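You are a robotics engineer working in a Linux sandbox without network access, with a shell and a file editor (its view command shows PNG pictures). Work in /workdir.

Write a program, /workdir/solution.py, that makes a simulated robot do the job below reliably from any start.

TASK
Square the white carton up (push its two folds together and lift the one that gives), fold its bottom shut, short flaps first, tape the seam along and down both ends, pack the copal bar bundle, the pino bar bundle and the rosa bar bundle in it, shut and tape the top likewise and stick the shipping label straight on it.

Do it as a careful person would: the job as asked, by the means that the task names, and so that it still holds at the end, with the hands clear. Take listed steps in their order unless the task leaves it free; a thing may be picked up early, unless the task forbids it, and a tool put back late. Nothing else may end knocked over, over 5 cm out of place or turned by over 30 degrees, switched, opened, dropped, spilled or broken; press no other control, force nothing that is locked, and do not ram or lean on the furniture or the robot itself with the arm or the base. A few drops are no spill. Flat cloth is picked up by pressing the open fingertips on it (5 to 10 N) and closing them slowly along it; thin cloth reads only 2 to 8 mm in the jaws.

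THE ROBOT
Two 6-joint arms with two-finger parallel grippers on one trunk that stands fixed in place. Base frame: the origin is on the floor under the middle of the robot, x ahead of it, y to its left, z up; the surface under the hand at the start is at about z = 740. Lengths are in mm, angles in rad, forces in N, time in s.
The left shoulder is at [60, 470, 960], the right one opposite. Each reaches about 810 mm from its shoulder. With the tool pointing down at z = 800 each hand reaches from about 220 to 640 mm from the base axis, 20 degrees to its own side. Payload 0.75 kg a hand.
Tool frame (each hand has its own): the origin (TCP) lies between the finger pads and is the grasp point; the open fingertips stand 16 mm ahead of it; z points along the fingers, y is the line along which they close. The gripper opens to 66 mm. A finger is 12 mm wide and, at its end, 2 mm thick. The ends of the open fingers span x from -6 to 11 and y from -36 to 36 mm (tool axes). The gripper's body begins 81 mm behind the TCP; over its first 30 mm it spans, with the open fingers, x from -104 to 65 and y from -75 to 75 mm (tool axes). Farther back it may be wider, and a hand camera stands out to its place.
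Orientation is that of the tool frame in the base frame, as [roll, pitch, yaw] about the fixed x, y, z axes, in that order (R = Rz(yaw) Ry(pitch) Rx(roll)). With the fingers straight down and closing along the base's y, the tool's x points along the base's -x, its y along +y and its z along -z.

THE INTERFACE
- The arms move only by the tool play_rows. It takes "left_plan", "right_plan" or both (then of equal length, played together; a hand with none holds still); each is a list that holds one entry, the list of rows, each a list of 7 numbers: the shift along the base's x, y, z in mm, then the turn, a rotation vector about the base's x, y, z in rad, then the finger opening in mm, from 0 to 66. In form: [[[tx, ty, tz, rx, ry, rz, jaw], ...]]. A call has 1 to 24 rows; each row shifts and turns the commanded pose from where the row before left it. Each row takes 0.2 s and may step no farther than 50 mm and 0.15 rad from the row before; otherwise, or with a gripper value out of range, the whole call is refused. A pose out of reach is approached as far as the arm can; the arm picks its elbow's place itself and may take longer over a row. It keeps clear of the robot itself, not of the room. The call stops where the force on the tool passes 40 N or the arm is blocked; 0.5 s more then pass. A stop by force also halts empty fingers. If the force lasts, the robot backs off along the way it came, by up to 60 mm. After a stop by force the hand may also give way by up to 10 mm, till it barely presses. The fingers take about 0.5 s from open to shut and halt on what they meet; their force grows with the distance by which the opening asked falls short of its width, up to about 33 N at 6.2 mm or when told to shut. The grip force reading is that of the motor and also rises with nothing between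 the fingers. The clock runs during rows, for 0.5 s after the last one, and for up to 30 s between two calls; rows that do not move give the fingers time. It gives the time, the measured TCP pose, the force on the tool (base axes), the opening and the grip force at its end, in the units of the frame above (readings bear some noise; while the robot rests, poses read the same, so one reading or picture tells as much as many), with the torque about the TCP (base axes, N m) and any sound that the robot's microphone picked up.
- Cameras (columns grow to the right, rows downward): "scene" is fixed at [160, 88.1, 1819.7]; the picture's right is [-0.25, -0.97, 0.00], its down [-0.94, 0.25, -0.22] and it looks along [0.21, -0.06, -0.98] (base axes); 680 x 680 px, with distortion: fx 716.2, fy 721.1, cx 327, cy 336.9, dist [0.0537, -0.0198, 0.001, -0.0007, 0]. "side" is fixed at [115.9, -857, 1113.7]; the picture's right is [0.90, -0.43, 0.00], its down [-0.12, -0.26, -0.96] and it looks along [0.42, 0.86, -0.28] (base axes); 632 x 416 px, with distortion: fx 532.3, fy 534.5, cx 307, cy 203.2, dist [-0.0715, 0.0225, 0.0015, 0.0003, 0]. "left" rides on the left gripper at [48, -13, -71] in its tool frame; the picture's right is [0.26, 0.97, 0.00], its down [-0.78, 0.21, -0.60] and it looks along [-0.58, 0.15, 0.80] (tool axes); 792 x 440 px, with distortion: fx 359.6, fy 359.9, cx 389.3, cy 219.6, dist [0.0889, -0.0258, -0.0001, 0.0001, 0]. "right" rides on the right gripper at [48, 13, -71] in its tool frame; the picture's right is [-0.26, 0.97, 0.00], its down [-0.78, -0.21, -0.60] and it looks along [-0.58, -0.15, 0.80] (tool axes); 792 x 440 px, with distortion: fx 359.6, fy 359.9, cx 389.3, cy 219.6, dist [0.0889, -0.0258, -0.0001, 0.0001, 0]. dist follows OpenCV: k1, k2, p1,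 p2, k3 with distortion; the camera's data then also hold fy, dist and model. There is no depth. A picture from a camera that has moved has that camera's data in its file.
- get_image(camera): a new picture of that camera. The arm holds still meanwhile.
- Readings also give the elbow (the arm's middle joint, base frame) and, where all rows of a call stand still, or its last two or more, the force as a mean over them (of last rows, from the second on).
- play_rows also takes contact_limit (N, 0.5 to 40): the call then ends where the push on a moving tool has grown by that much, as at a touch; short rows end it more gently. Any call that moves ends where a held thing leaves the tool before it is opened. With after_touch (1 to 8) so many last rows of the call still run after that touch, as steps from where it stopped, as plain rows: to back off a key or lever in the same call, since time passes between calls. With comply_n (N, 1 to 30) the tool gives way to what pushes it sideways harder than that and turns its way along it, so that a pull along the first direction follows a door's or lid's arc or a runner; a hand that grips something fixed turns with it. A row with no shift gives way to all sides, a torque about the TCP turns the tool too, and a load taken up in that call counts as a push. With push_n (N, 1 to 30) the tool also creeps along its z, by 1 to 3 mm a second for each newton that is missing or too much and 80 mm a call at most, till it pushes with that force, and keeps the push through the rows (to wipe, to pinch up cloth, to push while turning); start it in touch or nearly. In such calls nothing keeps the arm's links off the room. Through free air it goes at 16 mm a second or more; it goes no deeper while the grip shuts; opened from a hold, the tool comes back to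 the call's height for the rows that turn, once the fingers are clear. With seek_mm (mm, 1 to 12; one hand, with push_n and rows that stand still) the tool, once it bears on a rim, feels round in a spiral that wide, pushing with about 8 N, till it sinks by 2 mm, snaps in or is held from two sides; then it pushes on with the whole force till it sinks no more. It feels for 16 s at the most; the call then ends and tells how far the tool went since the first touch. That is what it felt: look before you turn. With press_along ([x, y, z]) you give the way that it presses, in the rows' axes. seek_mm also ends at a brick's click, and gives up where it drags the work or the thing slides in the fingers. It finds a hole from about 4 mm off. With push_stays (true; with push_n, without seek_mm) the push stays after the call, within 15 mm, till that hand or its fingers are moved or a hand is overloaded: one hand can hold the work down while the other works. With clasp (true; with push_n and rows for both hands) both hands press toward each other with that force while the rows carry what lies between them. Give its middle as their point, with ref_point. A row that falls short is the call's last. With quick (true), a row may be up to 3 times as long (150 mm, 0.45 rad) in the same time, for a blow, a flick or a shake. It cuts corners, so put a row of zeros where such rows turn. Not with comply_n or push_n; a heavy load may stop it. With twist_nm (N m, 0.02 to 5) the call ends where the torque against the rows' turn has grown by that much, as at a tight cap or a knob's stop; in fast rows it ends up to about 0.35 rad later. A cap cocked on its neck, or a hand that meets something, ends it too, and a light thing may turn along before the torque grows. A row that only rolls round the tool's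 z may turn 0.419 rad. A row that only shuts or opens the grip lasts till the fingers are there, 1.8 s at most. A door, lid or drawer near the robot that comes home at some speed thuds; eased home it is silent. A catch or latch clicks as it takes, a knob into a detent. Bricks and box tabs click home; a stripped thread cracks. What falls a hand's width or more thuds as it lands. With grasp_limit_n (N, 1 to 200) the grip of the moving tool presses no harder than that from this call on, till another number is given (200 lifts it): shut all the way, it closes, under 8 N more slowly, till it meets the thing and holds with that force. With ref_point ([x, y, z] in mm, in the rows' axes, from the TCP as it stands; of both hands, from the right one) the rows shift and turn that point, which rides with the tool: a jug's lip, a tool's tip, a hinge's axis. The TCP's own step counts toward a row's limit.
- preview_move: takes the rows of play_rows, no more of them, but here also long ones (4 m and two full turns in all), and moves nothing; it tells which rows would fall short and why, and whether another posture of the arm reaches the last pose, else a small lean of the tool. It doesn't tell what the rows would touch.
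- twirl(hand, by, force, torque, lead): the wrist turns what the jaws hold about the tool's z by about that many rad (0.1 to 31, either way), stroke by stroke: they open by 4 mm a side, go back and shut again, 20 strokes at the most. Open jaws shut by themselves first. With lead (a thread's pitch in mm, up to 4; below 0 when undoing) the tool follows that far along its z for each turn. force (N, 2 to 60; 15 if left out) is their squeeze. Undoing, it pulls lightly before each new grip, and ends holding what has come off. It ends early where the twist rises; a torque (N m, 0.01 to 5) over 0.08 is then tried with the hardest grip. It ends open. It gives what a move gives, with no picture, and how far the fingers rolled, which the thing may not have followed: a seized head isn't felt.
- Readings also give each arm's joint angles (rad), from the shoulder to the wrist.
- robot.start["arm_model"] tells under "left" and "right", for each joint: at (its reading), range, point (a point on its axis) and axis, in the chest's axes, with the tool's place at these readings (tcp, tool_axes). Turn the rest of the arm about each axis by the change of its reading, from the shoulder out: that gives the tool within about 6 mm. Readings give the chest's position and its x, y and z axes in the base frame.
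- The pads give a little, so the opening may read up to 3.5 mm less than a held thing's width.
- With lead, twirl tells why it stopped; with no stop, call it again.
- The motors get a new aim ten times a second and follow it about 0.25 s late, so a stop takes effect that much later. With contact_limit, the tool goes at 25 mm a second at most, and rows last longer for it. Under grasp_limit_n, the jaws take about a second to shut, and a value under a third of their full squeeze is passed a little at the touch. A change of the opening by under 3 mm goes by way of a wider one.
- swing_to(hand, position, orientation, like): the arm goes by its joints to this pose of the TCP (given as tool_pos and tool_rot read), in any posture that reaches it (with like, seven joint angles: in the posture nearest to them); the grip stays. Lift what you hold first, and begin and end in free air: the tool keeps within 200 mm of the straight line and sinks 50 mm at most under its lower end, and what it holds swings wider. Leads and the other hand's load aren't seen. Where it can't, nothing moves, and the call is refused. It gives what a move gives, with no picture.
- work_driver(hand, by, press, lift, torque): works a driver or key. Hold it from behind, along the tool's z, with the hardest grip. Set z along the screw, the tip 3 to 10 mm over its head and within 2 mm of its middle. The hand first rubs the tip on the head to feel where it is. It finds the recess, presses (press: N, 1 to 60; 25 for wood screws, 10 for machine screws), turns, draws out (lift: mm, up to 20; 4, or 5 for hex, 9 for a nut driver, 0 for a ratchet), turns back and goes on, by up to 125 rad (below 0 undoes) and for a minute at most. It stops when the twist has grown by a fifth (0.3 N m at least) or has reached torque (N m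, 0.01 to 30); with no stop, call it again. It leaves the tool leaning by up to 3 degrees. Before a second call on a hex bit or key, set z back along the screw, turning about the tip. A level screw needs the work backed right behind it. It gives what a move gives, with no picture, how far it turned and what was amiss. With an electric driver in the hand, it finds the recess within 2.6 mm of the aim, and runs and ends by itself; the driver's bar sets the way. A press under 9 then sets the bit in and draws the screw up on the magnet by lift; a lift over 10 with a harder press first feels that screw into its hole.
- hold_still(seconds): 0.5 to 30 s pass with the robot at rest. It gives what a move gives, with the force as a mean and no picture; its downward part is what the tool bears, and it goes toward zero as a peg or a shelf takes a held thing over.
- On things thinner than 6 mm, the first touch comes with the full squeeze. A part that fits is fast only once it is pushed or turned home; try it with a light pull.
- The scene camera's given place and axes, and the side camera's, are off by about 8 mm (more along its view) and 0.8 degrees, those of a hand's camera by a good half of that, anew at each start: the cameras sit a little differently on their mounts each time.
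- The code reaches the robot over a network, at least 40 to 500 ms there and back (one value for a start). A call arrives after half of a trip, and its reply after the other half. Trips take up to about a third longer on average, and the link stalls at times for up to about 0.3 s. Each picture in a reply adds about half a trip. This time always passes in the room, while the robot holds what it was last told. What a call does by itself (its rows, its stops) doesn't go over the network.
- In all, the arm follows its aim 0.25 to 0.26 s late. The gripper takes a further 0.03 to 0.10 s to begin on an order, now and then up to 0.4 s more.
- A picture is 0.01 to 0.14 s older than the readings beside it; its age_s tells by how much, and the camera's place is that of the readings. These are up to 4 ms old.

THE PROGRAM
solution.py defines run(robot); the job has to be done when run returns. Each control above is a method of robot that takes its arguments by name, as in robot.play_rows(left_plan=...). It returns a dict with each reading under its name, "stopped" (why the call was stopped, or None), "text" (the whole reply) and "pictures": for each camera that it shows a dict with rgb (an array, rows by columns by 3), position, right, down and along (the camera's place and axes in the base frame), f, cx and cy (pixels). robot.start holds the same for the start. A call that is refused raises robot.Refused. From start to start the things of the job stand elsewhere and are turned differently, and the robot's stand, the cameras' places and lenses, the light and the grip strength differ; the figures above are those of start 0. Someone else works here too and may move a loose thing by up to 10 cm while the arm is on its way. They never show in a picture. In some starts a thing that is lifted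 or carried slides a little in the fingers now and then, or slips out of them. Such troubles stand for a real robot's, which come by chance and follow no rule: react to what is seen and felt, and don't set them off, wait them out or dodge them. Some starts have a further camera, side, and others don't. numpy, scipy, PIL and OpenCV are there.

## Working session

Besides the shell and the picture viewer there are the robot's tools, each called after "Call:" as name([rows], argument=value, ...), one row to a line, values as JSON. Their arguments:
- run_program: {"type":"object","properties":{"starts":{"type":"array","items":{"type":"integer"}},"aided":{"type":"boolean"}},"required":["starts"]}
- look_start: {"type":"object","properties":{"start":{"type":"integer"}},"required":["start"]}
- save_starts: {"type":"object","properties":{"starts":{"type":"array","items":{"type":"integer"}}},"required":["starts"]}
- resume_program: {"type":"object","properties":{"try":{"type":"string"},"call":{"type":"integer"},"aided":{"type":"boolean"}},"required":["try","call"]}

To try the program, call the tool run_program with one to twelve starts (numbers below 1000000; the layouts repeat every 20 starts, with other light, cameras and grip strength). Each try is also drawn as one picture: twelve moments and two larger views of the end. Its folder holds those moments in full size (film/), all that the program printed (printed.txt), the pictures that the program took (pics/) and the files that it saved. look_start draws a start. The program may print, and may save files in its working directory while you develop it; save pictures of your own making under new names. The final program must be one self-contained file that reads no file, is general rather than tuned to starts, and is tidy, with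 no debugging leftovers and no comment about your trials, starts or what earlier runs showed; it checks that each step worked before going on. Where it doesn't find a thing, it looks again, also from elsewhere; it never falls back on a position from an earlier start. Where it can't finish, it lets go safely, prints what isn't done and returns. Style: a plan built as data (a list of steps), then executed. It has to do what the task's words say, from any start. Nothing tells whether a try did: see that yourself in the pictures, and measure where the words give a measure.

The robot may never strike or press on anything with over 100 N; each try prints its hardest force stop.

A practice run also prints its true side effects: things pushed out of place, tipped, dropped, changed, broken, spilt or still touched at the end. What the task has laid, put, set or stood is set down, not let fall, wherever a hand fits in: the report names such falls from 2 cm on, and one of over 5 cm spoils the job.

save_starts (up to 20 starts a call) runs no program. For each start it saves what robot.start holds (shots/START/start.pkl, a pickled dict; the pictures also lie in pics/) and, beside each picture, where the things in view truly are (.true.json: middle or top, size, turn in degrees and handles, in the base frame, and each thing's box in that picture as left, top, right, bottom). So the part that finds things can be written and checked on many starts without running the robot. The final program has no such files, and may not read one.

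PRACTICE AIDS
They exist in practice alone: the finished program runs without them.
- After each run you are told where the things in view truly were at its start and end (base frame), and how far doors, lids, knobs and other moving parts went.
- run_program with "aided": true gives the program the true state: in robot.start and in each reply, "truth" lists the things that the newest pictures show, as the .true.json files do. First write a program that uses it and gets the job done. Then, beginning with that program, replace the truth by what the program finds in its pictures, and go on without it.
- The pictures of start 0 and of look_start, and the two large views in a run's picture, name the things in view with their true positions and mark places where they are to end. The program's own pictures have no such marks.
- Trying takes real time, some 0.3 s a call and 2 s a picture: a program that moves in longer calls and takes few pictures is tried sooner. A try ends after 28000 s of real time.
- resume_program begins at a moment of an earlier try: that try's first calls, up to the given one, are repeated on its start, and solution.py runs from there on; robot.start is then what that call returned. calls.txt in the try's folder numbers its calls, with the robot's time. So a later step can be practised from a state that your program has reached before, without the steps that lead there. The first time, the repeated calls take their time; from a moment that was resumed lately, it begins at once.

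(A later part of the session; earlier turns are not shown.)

Call:
run_program(starts=[70,77,75,68,79,76,41,43], aided=true)

```text
start 70: the program ran to its end; ended at 479 s after 208 calls; force stops 1, the hardest at 40 N; side effects: none; picture: runs/075_start70/film.png
truly, at the start (base frame, mm): white carton middle [293.0, -84.0, 742.0], turned -73.0 degrees; copal bar bundle middle [321.0, 84.0, 753.0], turned -96.0 degrees; white carton inside top [253.0, -96.0, 808.0], turned -73.0 degrees; pino bar bundle middle [318.0, 175.0, 753.0], turned -91.0 degrees; rosa bar bundle middle [381.0, 284.0, 753.0], turned -94.0 degrees; shipping label middle [500.0, 154.0, 815.0], turned -77.0 degrees; label feeder middle [537.0, 162.0, 777.0], turned -77.0 degrees; white carton left wall middle [281.0, -45.0, 748.0], turned to 2.0 degrees (shut 90.0, open 0.0); white carton left bottom flap middle [207.0, -68.0, 748.0], turned to 0.0 degrees (shut 90.0, open 0.0); white carton left top flap middle [355.0, -23.0, 748.0], turned to 0.0 degrees (shut 90.0, open 0.0); white carton front bottom flap middle [215.0, -107.0, 742.0], turned to 0.0 degrees (shut 90.0, open 0.0); white carton front top flap middle [371.0, -60.0, 742.0], turned to 0.0 degrees (shut 90.0, open 0.0); white carton back wall middle [330.0, -208.0, 750.0], turned to 178.0 degrees (shut 90.0, open 0.0); white carton back bottom flap middle [252.0, -232.0, 750.0], turned to 0.0 degrees (shut 90.0, open 0.0); white carton back top flap middle [408.0, -185.0, 750.0], turned to 0.0 degrees (shut 90.0, open 0.0); leaflet middle [614.0, -179.0, 873.0], turned -89.0 degrees
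truly, at the end (base frame, mm): white carton middle [285.0, -49.0, 742.0], turned -71.0 degrees; copal bar bundle middle [318.0, 103.0, 753.0], turned -85.0 degrees; white carton inside top [245.0, -63.0, 808.0], turned -71.0 degrees; pino bar bundle middle [318.0, 175.0, 753.0], turned -91.0 degrees; rosa bar bundle middle [381.0, 284.0, 753.0], turned -94.0 degrees; shipping label middle [500.0, 154.0, 815.0], turned -77.0 degrees; red tape gun middle [359.0, -304.0, 769.0], turned -8.0 degrees; clear sliding lid middle [315.0, 718.0, 749.0], turned -90.0 degrees; canela bar bundle middle [485.0, 713.0, 757.0], turned 0.0 degrees; white carton back bottom flap middle [252.0, -198.0, 750.0], turned to 0.6 degrees (shut 90.0, open 0.0)
truly, parts that move: white carton left wall turns from 90 (shut) to 0 (open) degrees: 2 at the start, 2 to 2 on the way, 2 at the end; white carton left bottom flap turns from 90 (shut) to 0 (open) degrees: 0 at the start, 0 to 0 on the way, 0 at the end; white carton left top flap turns from 90 (shut) to 0 (open) degrees: 0 at the start, 0 to 0 on the way, 0 at the end; white carton front bottom flap turns from 90 (shut) to 0 (open) degrees: 0 at the start, 0 to 0 on the way, -0 at the end; white carton front top flap turns from 90 (shut) to 0 (open) degrees: 0 at the start, 0 to 0 on the way, 0 at the end; white carton back wall turns from 90 (shut) to 0 (open) degrees: 178 at the start, 178 to 178 on the way, 178 at the end; white carton back bottom flap turns from 90 (shut) to 0 (open) degrees: 0 at the start, 0 to 0.6 on the way, 0.6 at the end; white carton back top flap turns from 90 (shut) to 0 (open) degrees: 0 at the start, 0 to 0.4 on the way, 0.4 at the end
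solution.py:2286: UserWarning: Optimal rotation is not uniquely or poorly defined for the given sets of vectors.
  m,p=map(vec,zip(*[(b.p,F[k]['centre']) for k,b in zip(names,c.parts) if k in F])); c.R=Rotation.align_vectors(p-p.mean(0),m-m.mean(0))[0].as_matrix(); c.p=p.mean(0)-c.R@m.mean(0); return c

start 77: the program ran to its end; ended at 140 s after 60 calls; force stops 0; side effects: none; picture: runs/075_start77/film.png
truly, at the start (base frame, mm): white carton middle [350.0, -34.0, 742.0], turned -86.0 degrees; copal bar bundle middle [479.0, 112.0, 753.0], turned -94.0 degrees; white carton inside top [308.0, -37.0, 808.0], turned -86.0 degrees; pino bar bundle middle [376.0, 180.0, 753.0], turned -95.0 degrees; rosa bar bundle middle [376.0, 319.0, 753.0], turned -74.0 degrees; shipping label middle [549.0, 239.0, 815.0], turned -108.0 degrees; label feeder middle [585.0, 228.0, 777.0], turned -108.0 degrees; white carton left bottom flap middle [270.0, 1.0, 748.0], turned to 0.0 degrees (shut 90.0, open 0.0); white carton front bottom flap middle [269.0, -39.0, 742.0], turned to 0.0 degrees (shut 90.0, open 0.0); white carton left wall middle [348.0, 6.0, 748.0], turned to 2.0 degrees (shut 90.0, open 0.0); white carton back bottom flap middle [277.0, -169.0, 750.0], turned to 0.0 degrees (shut 90.0, open 0.0); white carton back wall middle [359.0, -163.0, 750.0], turned to 178.0 degrees (shut 90.0, open 0.0); white carton left top flap middle [425.0, 11.0, 748.0], turned to 0.0 degrees (shut 90.0, open 0.0); white carton front top flap middle [431.0, -28.0, 742.0], turned to 0.0 degrees (shut 90.0, open 0.0); white carton right bottom flap middle [284.0, -208.0, 744.0], turned to -0.0 degrees (shut 90.0, open 0.0); white carton right wall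 middle [361.0, -204.0, 744.0], turned to 2.0 degrees (shut 90.0, open 0.0)
truly, at the end (base frame, mm): white carton middle [351.0, -33.0, 742.0], turned -87.0 degrees; copal bar bundle middle [479.0, 112.0, 753.0], turned -94.0 degrees; white carton inside top [309.0, -36.0, 808.0], turned -87.0 degrees; pino bar bundle middle [376.0, 180.0, 753.0], turned -95.0 degrees; rosa bar bundle middle [376.0, 319.0, 753.0], turned -74.0 degrees; shipping label middle [549.0, 239.0, 815.0], turned -108.0 degrees; red tape gun middle [611.0, -441.0, 769.0], turned -17.0 degrees; white carton right top flap middle [438.0, -199.0, 744.0], turned to 0.0 degrees (shut 90.0, open 0.0); white carton right wall middle [361.0, -203.0, 744.0], turned to 2.0 degrees (shut 90.0, open 0.0); white carton back top flap middle [439.0, -158.0, 750.0], turned to 0.5 degrees (shut 90.0, open 0.0); white carton back wall middle [358.0, -163.0, 750.0], turned to 178.0 degrees (shut 90.0, open 0.0); white carton right bottom flap middle [283.0, -207.0, 744.0], turned to -0.0 degrees (shut 90.0, open 0.0); white carton back bottom flap middle [277.0, -168.0, 750.0], turned to 0.0 degrees (shut 90.0, open 0.0); leaflet middle [714.0, -82.0, 873.0], turned -92.0 degrees; white carton front top flap middle [432.0, -29.0, 742.0], turned to 0.0 degrees (shut 90.0, open 0.0)
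truly, parts that move: white carton left bottom flap turns from 90 (shut) to 0 (open) degrees: 0 at the start, 0 to 0 on the way, 0 at the end; white carton front bottom flap turns from 90 (shut) to 0 (open) degrees: 0 at the start, 0 to 0 on the way, 0 at the end; white carton left wall turns from 90 (shut) to 0 (open) degrees: 2 at the start, 2 to 2 on the way, 2 at the end; white carton back bottom flap turns from 90 (shut) to 0 (open) degrees: 0 at the start, 0 to 0 on the way, 0 at the end; white carton back wall turns from 90 (shut) to 0 (open) degrees: 178 at the start, 178 to 178 on the way, 178 at the end; white carton left top flap turns from 90 (shut) to 0 (open) degrees: 0 at the start, 0 to 0 on the way, 0 at the end; white carton front top flap turns from 90 (shut) to 0 (open) degrees: 0 at the start, 0 to 0 on the way, 0 at the end; white carton right bottom flap turns from 90 (shut) to 0 (open) degrees: -0 at the start, -0 to -0 on the way, -0 at the end

start 75: the program ran to its end; ended at 338 s after 176 calls; force stops 0; side effects: none; picture: runs/075_start75/film.png
truly, at the start (base frame, mm): white carton middle [321.0, -147.0, 742.0], turned -102.0 degrees; copal bar bundle middle [371.0, 21.0, 753.0], turned -90.0 degrees; white carton inside top [280.0, -139.0, 808.0], turned -102.0 degrees; pino bar bundle middle [362.0, 102.0, 753.0], turned -85.0 degrees; rosa bar bundle middle [344.0, 240.0, 753.0], turned 149.0 degrees; shipping label middle [531.0, 178.0, 815.0], turned -116.0 degrees; label feeder middle [565.0, 161.0, 777.0], turned -116.0 degrees; white carton left bottom flap middle [254.0, -92.0, 748.0], turned to 0.0 degrees (shut 90.0, open 0.0); white carton left wall middle [330.0, -108.0, 748.0], turned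 to 2.0 degrees (shut 90.0, open 0.0); white carton front bottom flap middle [242.0, -130.0, 742.0], turned to 0.0 degrees (shut 90.0, open 0.0); white carton left top flap middle [405.0, -124.0, 748.0], turned to 0.0 degrees (shut 90.0, open 0.0); white carton front top flap middle [401.0, -164.0, 742.0], turned to 0.0 degrees (shut 90.0, open 0.0); white carton back bottom flap middle [215.0, -258.0, 750.0], turned to 0.0 degrees (shut 90.0, open 0.0); white carton back wall middle [295.0, -274.0, 750.0], turned to 178.0 degrees (shut 90.0, open 0.0); white carton back top flap middle [374.0, -291.0, 750.0], turned to 0.0 degrees (shut 90.0, open 0.0); white carton right bottom flap middle [211.0, -298.0, 744.0], turned to -0.0 degrees (shut 90.0, open 0.0)
truly, at the end (base frame, mm): copal bar bundle middle [371.0, 21.0, 753.0], turned -90.0 degrees; white carton inside top [280.0, -139.0, 808.0], turned -102.0 degrees; pino bar bundle middle [362.0, 102.0, 753.0], turned -85.0 degrees; rosa bar bundle middle [344.0, 240.0, 753.0], turned 149.0 degrees; shipping label middle [531.0, 178.0, 815.0], turned -116.0 degrees; red tape gun middle [496.0, -445.0, 789.0], turned 43.0 degrees; clear sliding lid middle [365.0, 668.0, 749.0], turned -90.0 degrees; white carton right top flap middle [362.0, -330.0, 744.0], turned to -0.0 degrees (shut 90.0, open 0.0); white carton right wall middle [286.0, -314.0, 744.0], turned to 2.0 degrees (shut 90.0, open 0.0); white carton back top flap middle [374.0, -291.0, 750.0], turned to 0.0 degrees (shut 90.0, open 0.0); white carton back wall middle [295.0, -274.0, 750.0], turned to 178.0 degrees (shut 90.0, open 0.0); white carton right bottom flap middle [211.0, -298.0, 744.0], turned to -0.0 degrees (shut 90.0, open 0.0);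 canela bar bundle middle [535.0, 663.0, 757.0], turned 0.0 degrees; white carton back bottom flap middle [215.0, -258.0, 750.0], turned to 0.0 degrees (shut 90.0, open 0.0)
truly, parts that move: white carton left bottom flap turns from 90 (shut) to 0 (open) degrees: 0 at the start, 0 to 0 on the way, 0 at the end; white carton left wall turns from 90 (shut) to 0 (open) degrees: 2 at the start, 2 to 2 on the way, 2 at the end; white carton front bottom flap turns from 90 (shut) to 0 (open) degrees: 0 at the start, 0 to 0 on the way, 0 at the end; white carton left top flap turns from 90 (shut) to 0 (open) degrees: 0 at the start, 0 to 0 on the way, 0 at the end; white carton front top flap turns from 90 (shut) to 0 (open) degrees: 0 at the start, 0 to 0 on the way, 0 at the end; white carton back bottom flap turns from 90 (shut) to 0 (open) degrees: 0 at the start, 0 to 0 on the way, 0 at the end; white carton back wall turns from 90 (shut) to 0 (open) degrees: 178 at the start, 178 to 178 on the way, 178 at the end; white carton back top flap turns from 90 (shut) to 0 (open) degrees: 0 at the start, 0 to 0 on the way, 0 at the end

start 68: the program ran to its end; ended at 202 s after 89 calls; force stops 0; side effects: none; picture: runs/075_start68/film.png
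truly, at the start (base frame, mm): white carton middle [410.0, -164.0, 742.0], turned -118.0 degrees; copal bar bundle middle [386.0, 20.0, 753.0], turned -86.0 degrees; white carton inside top [373.0, -145.0, 808.0], turned -118.0 degrees; pino bar bundle middle [423.0, 98.0, 753.0], turned -93.0 degrees; rosa bar bundle middle [419.0, 229.0, 753.0], turned 135.0 degrees; shipping label middle [614.0, 134.0, 815.0], turned -105.0 degrees; white carton left bottom flap middle [360.0, -93.0, 748.0], turned to 0.0 degrees (shut 90.0, open 0.0); white carton front bottom flap middle [338.0, -126.0, 742.0], turned to 0.0 degrees (shut 90.0, open 0.0); white carton back bottom flap middle [278.0, -241.0, 750.0], turned to 0.0 degrees (shut 90.0, open 0.0); white carton left wall middle [429.0, -129.0, 748.0], turned to 2.0 degrees (shut 90.0, open 0.0); white carton back wall middle [350.0, -279.0, 750.0], turned to 178.0 degrees (shut 90.0, open 0.0); white carton right bottom flap middle [263.0, -279.0, 744.0], turned to -0.0 degrees (shut 90.0, open 0.0); white carton left top flap middle [497.0, -165.0, 748.0], turned to 0.0 degrees (shut 90.0, open 0.0); white carton front top flap middle [482.0, -202.0, 742.0], turned to 0.0 degrees (shut 90.0, open 0.0); white carton back top flap middle [422.0, -317.0, 750.0], turned to 0.0 degrees (shut 90.0, open 0.0); label feeder middle [651.0, 125.0, 777.0], turned -105.0 degrees
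truly, at the end (base frame, mm): white carton middle [410.0, -164.0, 742.0], turned -118.0 degrees; copal bar bundle middle [386.0, 20.0, 753.0], turned -86.0 degrees; white carton inside top [373.0, -144.0, 809.0], turned -118.0 degrees; pino bar bundle middle [423.0, 98.0, 753.0], turned -93.0 degrees; rosa bar bundle middle [419.0, 229.0, 753.0], turned 135.0 degrees; shipping label middle [614.0, 134.0, 815.0], turned -105.0 degrees; red tape gun middle [473.0, -299.0, 798.0], turned 170.0 degrees; white carton right top flap middle [400.0, -350.0, 744.0], turned to -0.0 degrees (shut 90.0, open 0.0); white carton right wall middle [331.0, -315.0, 744.0], turned to 2.0 degrees (shut 90.0, open 0.0); clear sliding lid middle [415.0, 668.0, 749.0], turned -90.0 degrees; white carton back top flap middle [422.0, -317.0, 750.0], turned to 0.5 degrees (shut 90.0, open 0.0); white carton back wall middle [350.0, -279.0, 750.0], turned to 178.0 degrees (shut 90.0, open 0.0); white carton right bottom flap middle [263.0, -278.0, 744.0], turned to 0.1 degrees (shut 90.0, open 0.0); white carton back bottom flap middle [278.0, -241.0, 750.0], turned to -0.1 degrees (shut 90.0, open 0.0); canela bar bundle middle [585.0, 663.0, 757.0], turned 0.0 degrees
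truly, parts that move: white carton left bottom flap turns from 90 (shut) to 0 (open) degrees: 0 at the start, 0 to 0 on the way, 0 at the end; white carton front bottom flap turns from 90 (shut) to 0 (open) degrees: 0 at the start, 0 to 0 on the way, -0 at the end; white carton back bottom flap turns from 90 (shut) to 0 (open) degrees: 0 at the start, -0.1 to 0 on the way, -0.1 at the end; white carton left wall turns from 90 (shut) to 0 (open) degrees: 2 at the start, 2 to 2 on the way, 2 at the end; white carton back wall turns from 90 (shut) to 0 (open) degrees: 178 at the start, 178 to 178 on the way, 178 at the end; white carton right bottom flap turns from 90 (shut) to 0 (open) degrees: -0 at the start, -0 to 0.1 on the way, 0.1 at the end; white carton left top flap turns from 90 (shut) to 0 (open) degrees: 0 at the start, -0.6 to 0 on the way, -0.6 at the end; white carton front top flap turns from 90 (shut) to 0 (open) degrees: 0 at the start, 0 to 0.8 on the way, 0.8 at the end

start 79: the program ran to its end; ended at 157 s after 70 calls; force stops 0; side effects: none; picture: runs/075_start79/film.png
truly, at the start (base frame, mm): white carton middle [356.0, -160.0, 742.0], turned -124.0 degrees; copal bar bundle middle [288.0, 9.0, 753.0], turned -80.0 degrees; white carton inside top [321.0, -137.0, 808.0], turned -124.0 degrees; pino bar bundle middle [332.0, 84.0, 753.0], turned -93.0 degrees; rosa bar bundle middle [302.0, 226.0, 753.0], turned 26.0 degrees; shipping label middle [489.0, 104.0, 815.0], turned -75.0 degrees; label feeder middle [526.0, 113.0, 777.0], turned -75.0 degrees; white carton left bottom flap middle [314.0, -84.0, 748.0], turned to 0.0 degrees (shut 90.0, open 0.0); white carton left wall middle [378.0, -126.0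, 748.0], turned to 2.0 degrees (shut 90.0, open 0.0); white carton front bottom flap middle [288.0, -115.0, 742.0], turned to 0.0 degrees (shut 90.0, open 0.0); white carton back bottom flap middle [217.0, -223.0, 750.0], turned to 0.0 degrees (shut 90.0, open 0.0); white carton back wall middle [284.0, -268.0, 750.0], turned to 178.0 degrees (shut 90.0, open 0.0); white carton left top flap middle [443.0, -169.0, 748.0], turned to 0.0 degrees (shut 90.0, open 0.0); white carton front top flap middle [424.0, -205.0, 742.0], turned to 0.0 degrees (shut 90.0, open 0.0); white carton back top flap middle [352.0, -313.0, 750.0], turned to 0.0 degrees (shut 90.0, open 0.0); white carton right wall middle [262.0, -302.0, 744.0], turned to 2.0 degrees (shut 90.0, open 0.0)
truly, at the end (base frame, mm): white carton middle [234.0, -139.0, 742.0], turned -130.0 degrees; copal bar bundle middle [277.0, 38.0, 753.0], turned -83.0 degrees; white carton inside top [202.0, -112.0, 808.0], turned -130.0 degrees; pino bar bundle middle [332.0, 88.0, 753.0], turned -90.0 degrees; rosa bar bundle middle [302.0, 226.0, 753.0], turned 26.0 degrees; shipping label middle [489.0, 104.0, 815.0], turned -75.0 degrees; clear sliding lid middle [315.0, 668.0, 749.0], turned -90.0 degrees; canela bar bundle middle [485.0, 663.0, 757.0], turned 0.0 degrees; white carton back top flap middle [212.0, -291.0, 750.0], turned to 0.6 degrees (shut 90.0, open 0.0); red tape gun middle [542.0, -388.0, 767.0], turned 125.0 degrees; white carton back wall middle [150.0, -238.0, 750.0], turned to 178.0 degrees (shut 90.0, open 0.0); white carton front top flap middle [296.0, -192.0, 742.0], turned to 0.4 degrees (shut 90.0, open 0.0)
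truly, parts that move: white carton left bottom flap turns from 90 (shut) to 0 (open) degrees: 0 at the start, 0 to 0 on the way, 0 at the end; white carton left wall turns from 90 (shut) to 0 (open) degrees: 2 at the start, 2 to 2 on the way, 2 at the end; white carton front bottom flap turns from 90 (shut) to 0 (open) degrees: 0 at the start, 0 to 0 on the way, 0 at the end; white carton back bottom flap turns from 90 (shut) to 0 (open) degrees: 0 at the start, 0 to 0 on the way, 0 at the end; white carton back wall turns from 90 (shut) to 0 (open) degrees: 178 at the start, 178 to 178 on the way, 178 at the end; white carton left top flap turns from 90 (shut) to 0 (open) degrees: 0 at the start, 0 to 0 on the way, 0 at the end; white carton front top flap turns from 90 (shut) to 0 (open) degrees: 0 at the start, 0 to 0.4 on the way, 0.4 at the end; white carton back top flap turns from 90 (shut) to 0 (open) degrees: 0 at the start, 0 to 0.6 on the way, 0.6 at the end

start 76: the program ran to its end; ended at 234 s after 100 calls; force stops 0; side effects: none; picture: runs/075_start76/film.png
truly, at the start (base frame, mm): white carton middle [384.0, -191.0, 742.0], turned -100.0 degrees; copal bar bundle middle [384.0, -14.0, 753.0], turned -85.0 degrees; white carton inside top [343.0, -183.0, 808.0], turned -100.0 degrees; pino bar bundle middle [347.0, 69.0, 753.0], turned -98.0 degrees; rosa bar bundle middle [360.0, 159.0, 753.0], turned -73.0 degrees; shipping label middle [544.0, 97.0, 815.0], turned -106.0 degrees; white carton left wall middle [391.0, -151.0, 748.0], turned to 2.0 degrees (shut 90.0, open 0.0); white carton front bottom flap middle [304.0, -176.0, 742.0], turned to 0.0 degrees (shut 90.0, open 0.0); white carton back wall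 middle [360.0, -318.0, 750.0], turned to 178.0 degrees (shut 90.0, open 0.0); white carton left bottom flap middle [315.0, -137.0, 748.0], turned to 0.0 degrees (shut 90.0, open 0.0); white carton back bottom flap middle [280.0, -304.0, 750.0], turned to 0.0 degrees (shut 90.0, open 0.0); white carton front top flap middle [464.0, -205.0, 742.0], turned to 0.0 degrees (shut 90.0, open 0.0); white carton left top flap middle [467.0, -165.0, 748.0], turned to 0.0 degrees (shut 90.0, open 0.0); white carton back top flap middle [440.0, -333.0, 750.0], turned to 0.0 degrees (shut 90.0, open 0.0); white carton right wall middle [353.0, -358.0, 744.0], turned to 2.0 degrees (shut 90.0, open 0.0); white carton right bottom flap middle [277.0, -344.0, 744.0], turned to -0.0 degrees (shut 90.0, open 0.0)
truly, at the end (base frame, mm): white carton middle [334.0, -136.0, 743.0], turned -82.0 degrees; copal bar bundle middle [383.0, -5.0, 753.0], turned -86.0 degrees; white carton inside top [293.0, -143.0, 810.0], turned -82.0 degrees; pino bar bundle middle [347.0, 69.0, 753.0], turned -98.0 degrees; rosa bar bundle middle [360.0, 159.0, 753.0], turned -73.0 degrees; shipping label middle [544.0, 97.0, 815.0], turned -106.0 degrees; red tape gun middle [325.0, -458.0, 767.0], turned 43.0 degrees; clear sliding lid middle [365.0, 618.0, 749.0], turned -90.0 degrees; white carton right bottom flap middle [282.0, -316.0, 743.0], turned to 0.1 degrees (shut 90.0, open 0.0); white carton right wall middle [359.0, -305.0, 743.0], turned to 2.0 degrees (shut 90.0, open 0.0); white carton back bottom flap middle [272.0, -277.0, 750.0], turned to 0.0 degrees (shut 90.0, open 0.0); canela bar bundle middle [535.0, 613.0, 757.0], turned 0.0 degrees; white carton back wall middle [353.0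, -265.0, 750.0], turned to 178.0 degrees (shut 90.0, open 0.0); white carton right top flap middle [435.0, -294.0, 743.0], turned to -0.0 degrees (shut 90.0, open 0.0); white carton back top flap middle [433.0, -253.0, 749.0], turned to 0.5 degrees (shut 90.0, open 0.0)
truly, parts that move: white carton left wall turns from 90 (shut) to 0 (open) degrees: 2 at the start, 2 to 2 on the way, 2 at the end; white carton front bottom flap turns from 90 (shut) to 0 (open) degrees: 0 at the start, 0 to 0.1 on the way, 0.1 at the end; white carton back wall turns from 90 (shut) to 0 (open) degrees: 178 at the start, 178 to 178 on the way, 178 at the end; white carton left bottom flap turns from 90 (shut) to 0 (open) degrees: 0 at the start, 0 to 0 on the way, 0 at the end; white carton back bottom flap turns from 90 (shut) to 0 (open) degrees: 0 at the start, 0 to 0 on the way, 0 at the end; white carton front top flap turns from 90 (shut) to 0 (open) degrees: 0 at the start, 0 to 0 on the way, 0 at the end; white carton left top flap turns from 90 (shut) to 0 (open) degrees: 0 at the start, 0 to 0.3 on the way, 0.3 at the end; white carton back top flap turns from 90 (shut) to 0 (open) degrees: 0 at the start, 0 to 0.5 on the way, 0.5 at the end

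start 41: the program ran to its end; ended at 479 s after 230 calls; force stops 0; side effects: none; picture: runs/075_start41/film.png
truly, at the start (base frame, mm): white carton middle [391.0, -100.0, 742.0], turned -114.0 degrees; copal bar bundle middle [405.0, 73.0, 753.0], turned -89.0 degrees; white carton inside top [352.0, -83.0, 808.0], turned -114.0 degrees; pino bar bundle middle [351.0, 158.0, 753.0], turned -96.0 degrees; rosa bar bundle middle [362.0, 300.0, 753.0], turned 138.0 degrees; shipping label middle [544.0, 186.0, 815.0], turned -104.0 degrees; white carton left bottom flap middle [336.0, -32.0, 748.0], turned to 0.0 degrees (shut 90.0, open 0.0); white carton left wall middle [407.0, -64.0, 748.0], turned to 2.0 degrees (shut 90.0, open 0.0); white carton front bottom flap middle [316.0, -67.0, 742.0], turned to 0.0 degrees (shut 90.0, open 0.0); white carton left top flap middle [478.0, -95.0, 748.0], turned to 0.0 degrees (shut 90.0, open 0.0); white carton back bottom flap middle [264.0, -186.0, 750.0], turned to 0.0 degrees (shut 90.0, open 0.0); white carton front top flap middle [465.0, -133.0, 742.0], turned to 0.0 degrees (shut 90.0, open 0.0); white carton back wall middle [338.0, -219.0, 750.0], turned to 178.0 degrees (shut 90.0, open 0.0); white carton right bottom flap middle [251.0, -225.0, 744.0], turned to -0.0 degrees (shut 90.0, open 0.0); white carton back top flap middle [412.0, -252.0, 750.0], turned to 0.0 degrees (shut 90.0, open 0.0); white carton right wall middle [322.0, -256.0, 744.0], turned to 2.0 degrees (shut 90.0, open 0.0)
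truly, at the end (base frame, mm): white carton middle [393.0, -92.0, 742.0], turned -120.0 degrees; copal bar bundle middle [405.0, 73.0, 753.0], turned -89.0 degrees; white carton inside top [357.0, -71.0, 809.0], turned -120.0 degrees; pino bar bundle middle [351.0, 158.0, 753.0], turned -96.0 degrees; rosa bar bundle middle [362.0, 300.0, 753.0], turned 138.0 degrees; shipping label middle [544.0, 186.0, 815.0], turned -104.0 degrees; red tape gun middle [462.0, -478.0, 769.0], turned -15.0 degrees; clear sliding lid middle [365.0, 718.0, 749.0], turned -90.0 degrees; white carton right top flap middle [375.0, -278.0, 744.0], turned to -0.3 degrees (shut 90.0, open 0.0); white carton back top flap middle [398.0, -245.0, 750.0], turned to 0.8 degrees (shut 90.0, open 0.0); white carton right wall middle [308.0, -239.0, 744.0], turned to 2.0 degrees (shut 90.0, open 0.0); white carton back wall middle [328.0, -205.0, 750.0], turned to 178.0 degrees (shut 90.0, open 0.0); canela bar bundle middle [535.0, 713.0, 757.0], turned 0.0 degrees; white carton right bottom flap middle [241.0, -200.0, 744.0], turned to 0.1 degrees (shut 90.0, open 0.0)
truly, parts that move: white carton left bottom flap turns from 90 (shut) to 0 (open) degrees: 0 at the start, 0 to 0 on the way, 0 at the end; white carton left wall turns from 90 (shut) to 0 (open) degrees: 2 at the start, 2 to 2 on the way, 2 at the end; white carton front bottom flap turns from 90 (shut) to 0 (open) degrees: 0 at the start, 0 to 0 on the way, 0 at the end; white carton left top flap turns from 90 (shut) to 0 (open) degrees: 0 at the start, 0 to 0 on the way, 0 at the end; white carton back bottom flap turns from 90 (shut) to 0 (open) degrees: 0 at the start, 0 to 0 on the way, 0 at the end; white carton front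 top flap turns from 90 (shut) to 0 (open) degrees: 0 at the start, 0 to 0.4 on the way, 0.4 at the end; white carton back wall turns from 90 (shut) to 0 (open) degrees: 178 at the start, 178 to 178 on the way, 178 at the end; white carton right bottom flap turns from 90 (shut) to 0 (open) degrees: -0 at the start, -0 to 0.1 on the way, 0.1 at the end

start 43: the program ran to its end; ended at 227 s after 99 calls; force stops 0; side effects: none; picture: runs/075_start43/film.png
truly, at the start (base frame, mm): copal bar bundle middle [278.0, 36.0, 753.0], turned -90.0 degrees; white carton inside top [219.0, -126.0, 808.0], turned -86.0 degrees; pino bar bundle middle [299.0, 100.0, 753.0], turned -88.0 degrees; rosa bar bundle middle [351.0, 265.0, 753.0], turned -164.0 degrees; shipping label middle [474.0, 120.0, 815.0], turned -52.0 degrees; white carton left top flap middle [336.0, -77.0, 748.0], turned to 0.0 degrees (shut 90.0, open 0.0); white carton front top flap middle [342.0, -117.0, 742.0], turned to 0.0 degrees (shut 90.0, open 0.0); white carton left wall middle [258.0, -83.0, 748.0], turned to 2.0 degrees (shut 90.0, open 0.0); white carton back top flap middle [351.0, -247.0, 750.0], turned to 0.0 degrees (shut 90.0, open 0.0); white carton left bottom flap middle [181.0, -88.0, 748.0], turned to 0.0 degrees (shut 90.0, open 0.0); white carton back wall middle [270.0, -252.0, 750.0], turned to 178.0 degrees (shut 90.0, open 0.0); white carton front bottom flap middle [180.0, -128.0, 742.0], turned to 0.0 degrees (shut 90.0, open 0.0); white carton back bottom flap middle [189.0, -258.0, 750.0], turned to 0.0 degrees (shut 90.0, open 0.0); label feeder middle [504.0, 143.0, 777.0], turned -52.0 degrees; leaflet middle [666.0, -202.0, 873.0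], turned -92.0 degrees
truly, at the end (base frame, mm): copal bar bundle middle [278.0, 36.0, 753.0], turned -90.0 degrees; white carton inside top [217.0, -124.0, 808.0], turned -88.0 degrees; pino bar bundle middle [299.0, 100.0, 753.0], turned -88.0 degrees; rosa bar bundle middle [351.0, 265.0, 753.0], turned -164.0 degrees; shipping label middle [474.0, 120.0, 815.0], turned -52.0 degrees; red tape gun middle [240.0, -555.0, 769.0], turned -97.0 degrees; clear sliding lid middle [315.0, 668.0, 749.0], turned -90.0 degrees; white carton right top flap middle [343.0, -289.0, 744.0], turned to -0.0 degrees (shut 90.0, open 0.0); canela bar bundle middle [485.0, 663.0, 757.0], turned 0.0 degrees; white carton back top flap middle [345.0, -249.0, 750.0], turned to 0.0 degrees (shut 90.0, open 0.0); white carton back wall middle [264.0, -252.0, 750.0], turned to 178.0 degrees (shut 90.0, open 0.0); white carton back bottom flap middle [182.0, -256.0, 750.0], turned to 0.0 degrees (shut 90.0, open 0.0)
truly, parts that move: white carton left top flap turns from 90 (shut) to 0 (open) degrees: 0 at the start, 0 to 0 on the way, 0 at the end; white carton front top flap turns from 90 (shut) to 0 (open) degrees: 0 at the start, 0 to 0 on the way, 0 at the end; white carton left wall turns from 90 (shut) to 0 (open) degrees: 2 at the start, 2 to 2 on the way, 2 at the end; white carton back top flap turns from 90 (shut) to 0 (open) degrees: 0 at the start, 0 to 0 on the way, 0 at the end; white carton left bottom flap turns from 90 (shut) to 0 (open) degrees: 0 at the start, 0 to 0 on the way, 0 at the end; white carton back wall turns from 90 (shut) to 0 (open) degrees: 178 at the start, 178 to 178 on the way, 178 at the end; white carton front bottom flap turns from 90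 (shut) to 0 (open) degrees: 0 at the start, 0 to 0 on the way, 0 at the end; white carton back bottom flap turns from 90 (shut) to 0 (open) degrees: 0 at the start, 0 to 0 on the way, 0 at the end
```

```bash
cd /workdir/runs; for d in 075_*; do echo "* $d"; grep -v '^=\|heard\|survey\|^END\|see gun.*moved\[-\?[0-9] ' $d/out.txt | sed 's/| l .*| r/r/; s/!! Could not//; s/Not done.*//' | cut -c1-150 | uniq; done
```

```text
* 075_start41
drop at row 9
#45 dropped r [437 -494 916] F[-3 -1 -1] w0
see gun #56 [330 -590 1] s[0,9] moved[-32 -117 15] err[-2 0 0 0]
GUN [[345.0,-467.0,769.0]] -12.0 0 [440.0,-470.0,769.0]
drop at row 73
#88 dropped r [602 -339 935] F[-1 0 0] w18
see gun #98 [408 -493 -14] s[1,9] moved[69 -25 0] err[-1 0 0 -1]
GUN [[346.0,-468.0,769.0]] -13.0 0 [441.0,-472.0,769.0]
drop at row 34
#135 dropped r [454 -338 1057] F[2 0 0] w0
see gun #145 [499 -323 -21] s[0,0,6] moved[130 154 -8] err[-1 -1 -6 0]
GUN [[342.0,-464.0,769.0]] -13.0 0 [437.0,-468.0,769.0]
drop at row 14
#173 dropped r [450 -494 964] F[1 0 -2] w0
see gun #184 [318 -510 -9] s[0,8] moved[-46 -36 5] err[-1 1 0 0]
GUN [[343.0,-468.0,769.0]] -12.0 0 [438.0,-471.0,769.0]
drop at row 55
#214 dropped r [602 -342 936] F[-1 0 0] w23
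see gun #224 [367 -476 -16] s[8] moved[28 -7 -2] err[-1 0 0 0]
GUN [[367.0,-471.0,769.0]] -15.0 0 [462.0,-478.0,769.0]
!! The carton is packed,taped and labelled.
* 075_start43
drop at row 76
#49 dropped r [550 -392 924] F[-4 0 0] w22
see gun #60 [357 -578 -160] s[1,0,7] moved[35 1 10] err[0 2 -4 -1]
#76 play_rows r [243 -622 1006] F[0 0 1] w1
GUN [[234.0,-460.0,769.0]] -97.0 0 [240.0,-555.0,769.0]
 back0: a move was cut short (stopped in row 13 (right hand): the held thing left the tool; the commanded pose is now the measured one).
see gun #87 [230 -462 -97] s[2,7,0] moved[-126 116 63] err[-1 1 -1 1]
plan pick the fallen tape gun up (25,1,10,0.1) m-2 r.stand[1,27]
#94 play_rows r [230 -467 799] F[0 0 2] w50
#0 right hand out of reach,approached as far as the arm can row 4 (row 4: the arm would meet the robot's body; short by 14.0 mm and 0.0 rad)
GUN [[234.0,-460.0,769.0]] -97.0 0 [240.0,-555.0,769.0]
 back0: a move was cut short (out of reach).
!! 
* 075_start68
drop at row 67
#48 dropped r [495 -325 1039] F[-2 0 0] w0
LOST gun #68 [0,0,1,0,0,0,0,0,0,0,0,1] (array([573,-304,767]),171,90)
GUN [[564.0,-315.0,775.0]] 170.0 90 [473.0,-299.0,798.0]
 back0: the gun is not to be seen.
LOST gun #86 [0,0,1,0,0,0,0,0,0,0,0,1] (array([573,-304,767]),171,90)
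GUN [[564.0,-315.0,775.0]] 170.0 90 [473.0,-299.0,798.0]
 back0: the gun is not to be seen.
!! 
* 075_start70
drop at row 80
#48 dropped r [604 -339 940] F[2 0 0] w23
see gun #59 [370 -512 -18] s[1,7,0] moved[61 -10 -13] err[0 -1 0 0]
GUN [[308.0,-504.0,769.0]] -6.0 0 [403.0,-497.0,769.0]
drop at row 37
#95 dropped r [419 -430 1039] F[-3 0 -1] w0
see gun #105 [317 -604 88] s[0,0,5] moved[-24 -96 85] err[-1 -1 -7 -1] BAD
#117 play_rows r [314 -504 762] F[0 0 -2] w22
GUN [[303.0,-504.0,769.0]] -6.0 0 [398.0,-496.0,769.0]
 back1: a move was cut short (stopped in row 6 (right hand): the force on the tool passed its limit at 40 N (the readings are from after the stop); th
see gun #127 [311 -505 -5] s[0,7,2] moved[-224 18 1] err[0 -2 0 1]
GUN [[303.0,-504.0,769.0]] -6.0 0 [398.0,-496.0,769.0]
drop at row 41
 drop2: a move was refused (the rows must be a list of 1 to 24 entries).
drop at row 21
#163 dropped r [341 -502 1023] F[1 -1 0] w0
LOST gun #185 [0,0,0,0,0,0,0,0,0,0,0,0] (array([274,-275,767]),-7,180)
GUN [[269.0,-275.0,769.0]] -8.0 180 [359.0,-304.0,769.0]
 back2: the gun is not to be seen.
LOST gun #204 [0,0,0,0,0,0,0,0,1,0,0,0] (array([274,-275,767]),-7,180)
GUN [[269.0,-275.0,769.0]] -8.0 180 [359.0,-304.0,769.0]
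 back2: the gun is not to be seen.
!! 
* 075_start75
drop at row 9
#46 dropped r [526 -530 917] F[-2 0 1] w0
see gun #56 [460 -633 41] s[0,8] moved[11 -87 29] err[0 -1 -2 0]
GUN [[430.0,-551.0,769.0]] 12.0 0 [518.0,-514.0,769.0]
drop at row 35
#84 dropped r [502 -450 1061] F[1 0 0] w0
see gun #94 [546 -662 87] s[0,8] moved[92 -114 74] err[-2 -1 -2 0]
GUN [[434.0,-549.0,769.0]] 12.0 0 [521.0,-512.0,769.0]
drop at row 32
#122 dropped r [487 -480 1035] F[4 0 2] w0
see gun #132 [417 -682 57] s[1,8] moved[-40 -135 44] err[-1 -1 0 0]
see gun #148 [435 -552 13] s[8] moved[10 0 1] err[0 -2 -1 0]
GUN [[435.0,-549.0,769.0]] 13.0 0 [522.0,-511.0,769.0]
drop at row 86
#165 dropped r [605 -339 937] F[3 -1 1] w22
#168 play_rows r [573 -389 1077] F[0 0 0] w0
 drop3: a move was cut short (stopped in row 16 (right hand): the held thing left the tool; the commanded pose is now the measured one).
drop at row 65
plan take the tape gun (-9,0.7) m-38 r.t[551 -315 869][1,18]
 drop3: there is no room to take the tape gun.
!! 
* 075_start76
drop at row 34
#47 dropped r [438 -493 1055] F[-2 0 -1] w0
see gun #57 [523 -600 128] s[1,8] moved[167 -27 -62] err[-1 0 -1 0]
see gun #74 [343 -582 11] s[8] moved[11 -2 0] err[-1 1 0 0]
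GUN [[340.0,-581.0,769.0]] 11.0 0 [428.0,-546.0,769.0]
drop at row 84
#88 dropped r [604 -339 941] F[-1 -1 -4] w21
#92 play_rows r [501 -499 1024] F[-4 1 -2] w0
 drop1: a move was cut short (stopped in row 12 (right hand): the held thing left the tool; the commanded pose is now the measured one).
drop at row 63
plan take the tape gun (-9,0.7) m-38 r.t[551 -315 869][1,18]
 drop1: there is no room to take the tape gun.
!! 
* 075_start77
drop at row 84
#50 dropped r [603 -336 942] F[-3 1 1] w22
#56 play_rows r [436 -410 810] F[0 0 -2] w0
 drop0: a move was cut short (stopped in row 19 (right hand): the held thing left the tool; the commanded pose is now the measured one).
travel [None,0,0] m-22 r.b[470 -411 1051][0,23] ['let_go','park']
 clear: there is no room to move the hands.
drop at row 75
plan take the tape gun (6,0.4) m-38 r.t[470 -411 1051][5,23]
 drop0: there is no room to take the tape gun.
travel [None,0,2] m-8 r.b[470 -411 1051][0,21] ['let_go','park']
 clear: there is no room to move the hands.
!! 
* 075_start79
drop at row 72
#49 dropped r [491 -242 1150] F[4 2 3] w0
see gun #59 [591 -465 125] s[0,0,5] moved[139 58 -58] err[-2 -2 -6 -1] BAD
plan pick the fallen tape gun up (0,-1,30,0.6) m-6 r.reach[17]q5=0.1
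GUN [[581.0,-474.0,761.0]] 125.0 176 [542.0,-388.0,767.0]
 back0: there is no room to pick the fallen tape gun up.
plan pick the fallen tape gun up (0,-1,30,0.6) m-6 r.reach[17]q5=0.1
GUN [[581.0,-474.0,761.0]] 125.0 176 [542.0,-388.0,767.0]
 back0: there is no room to pick the fallen tape gun up.
!! 
```

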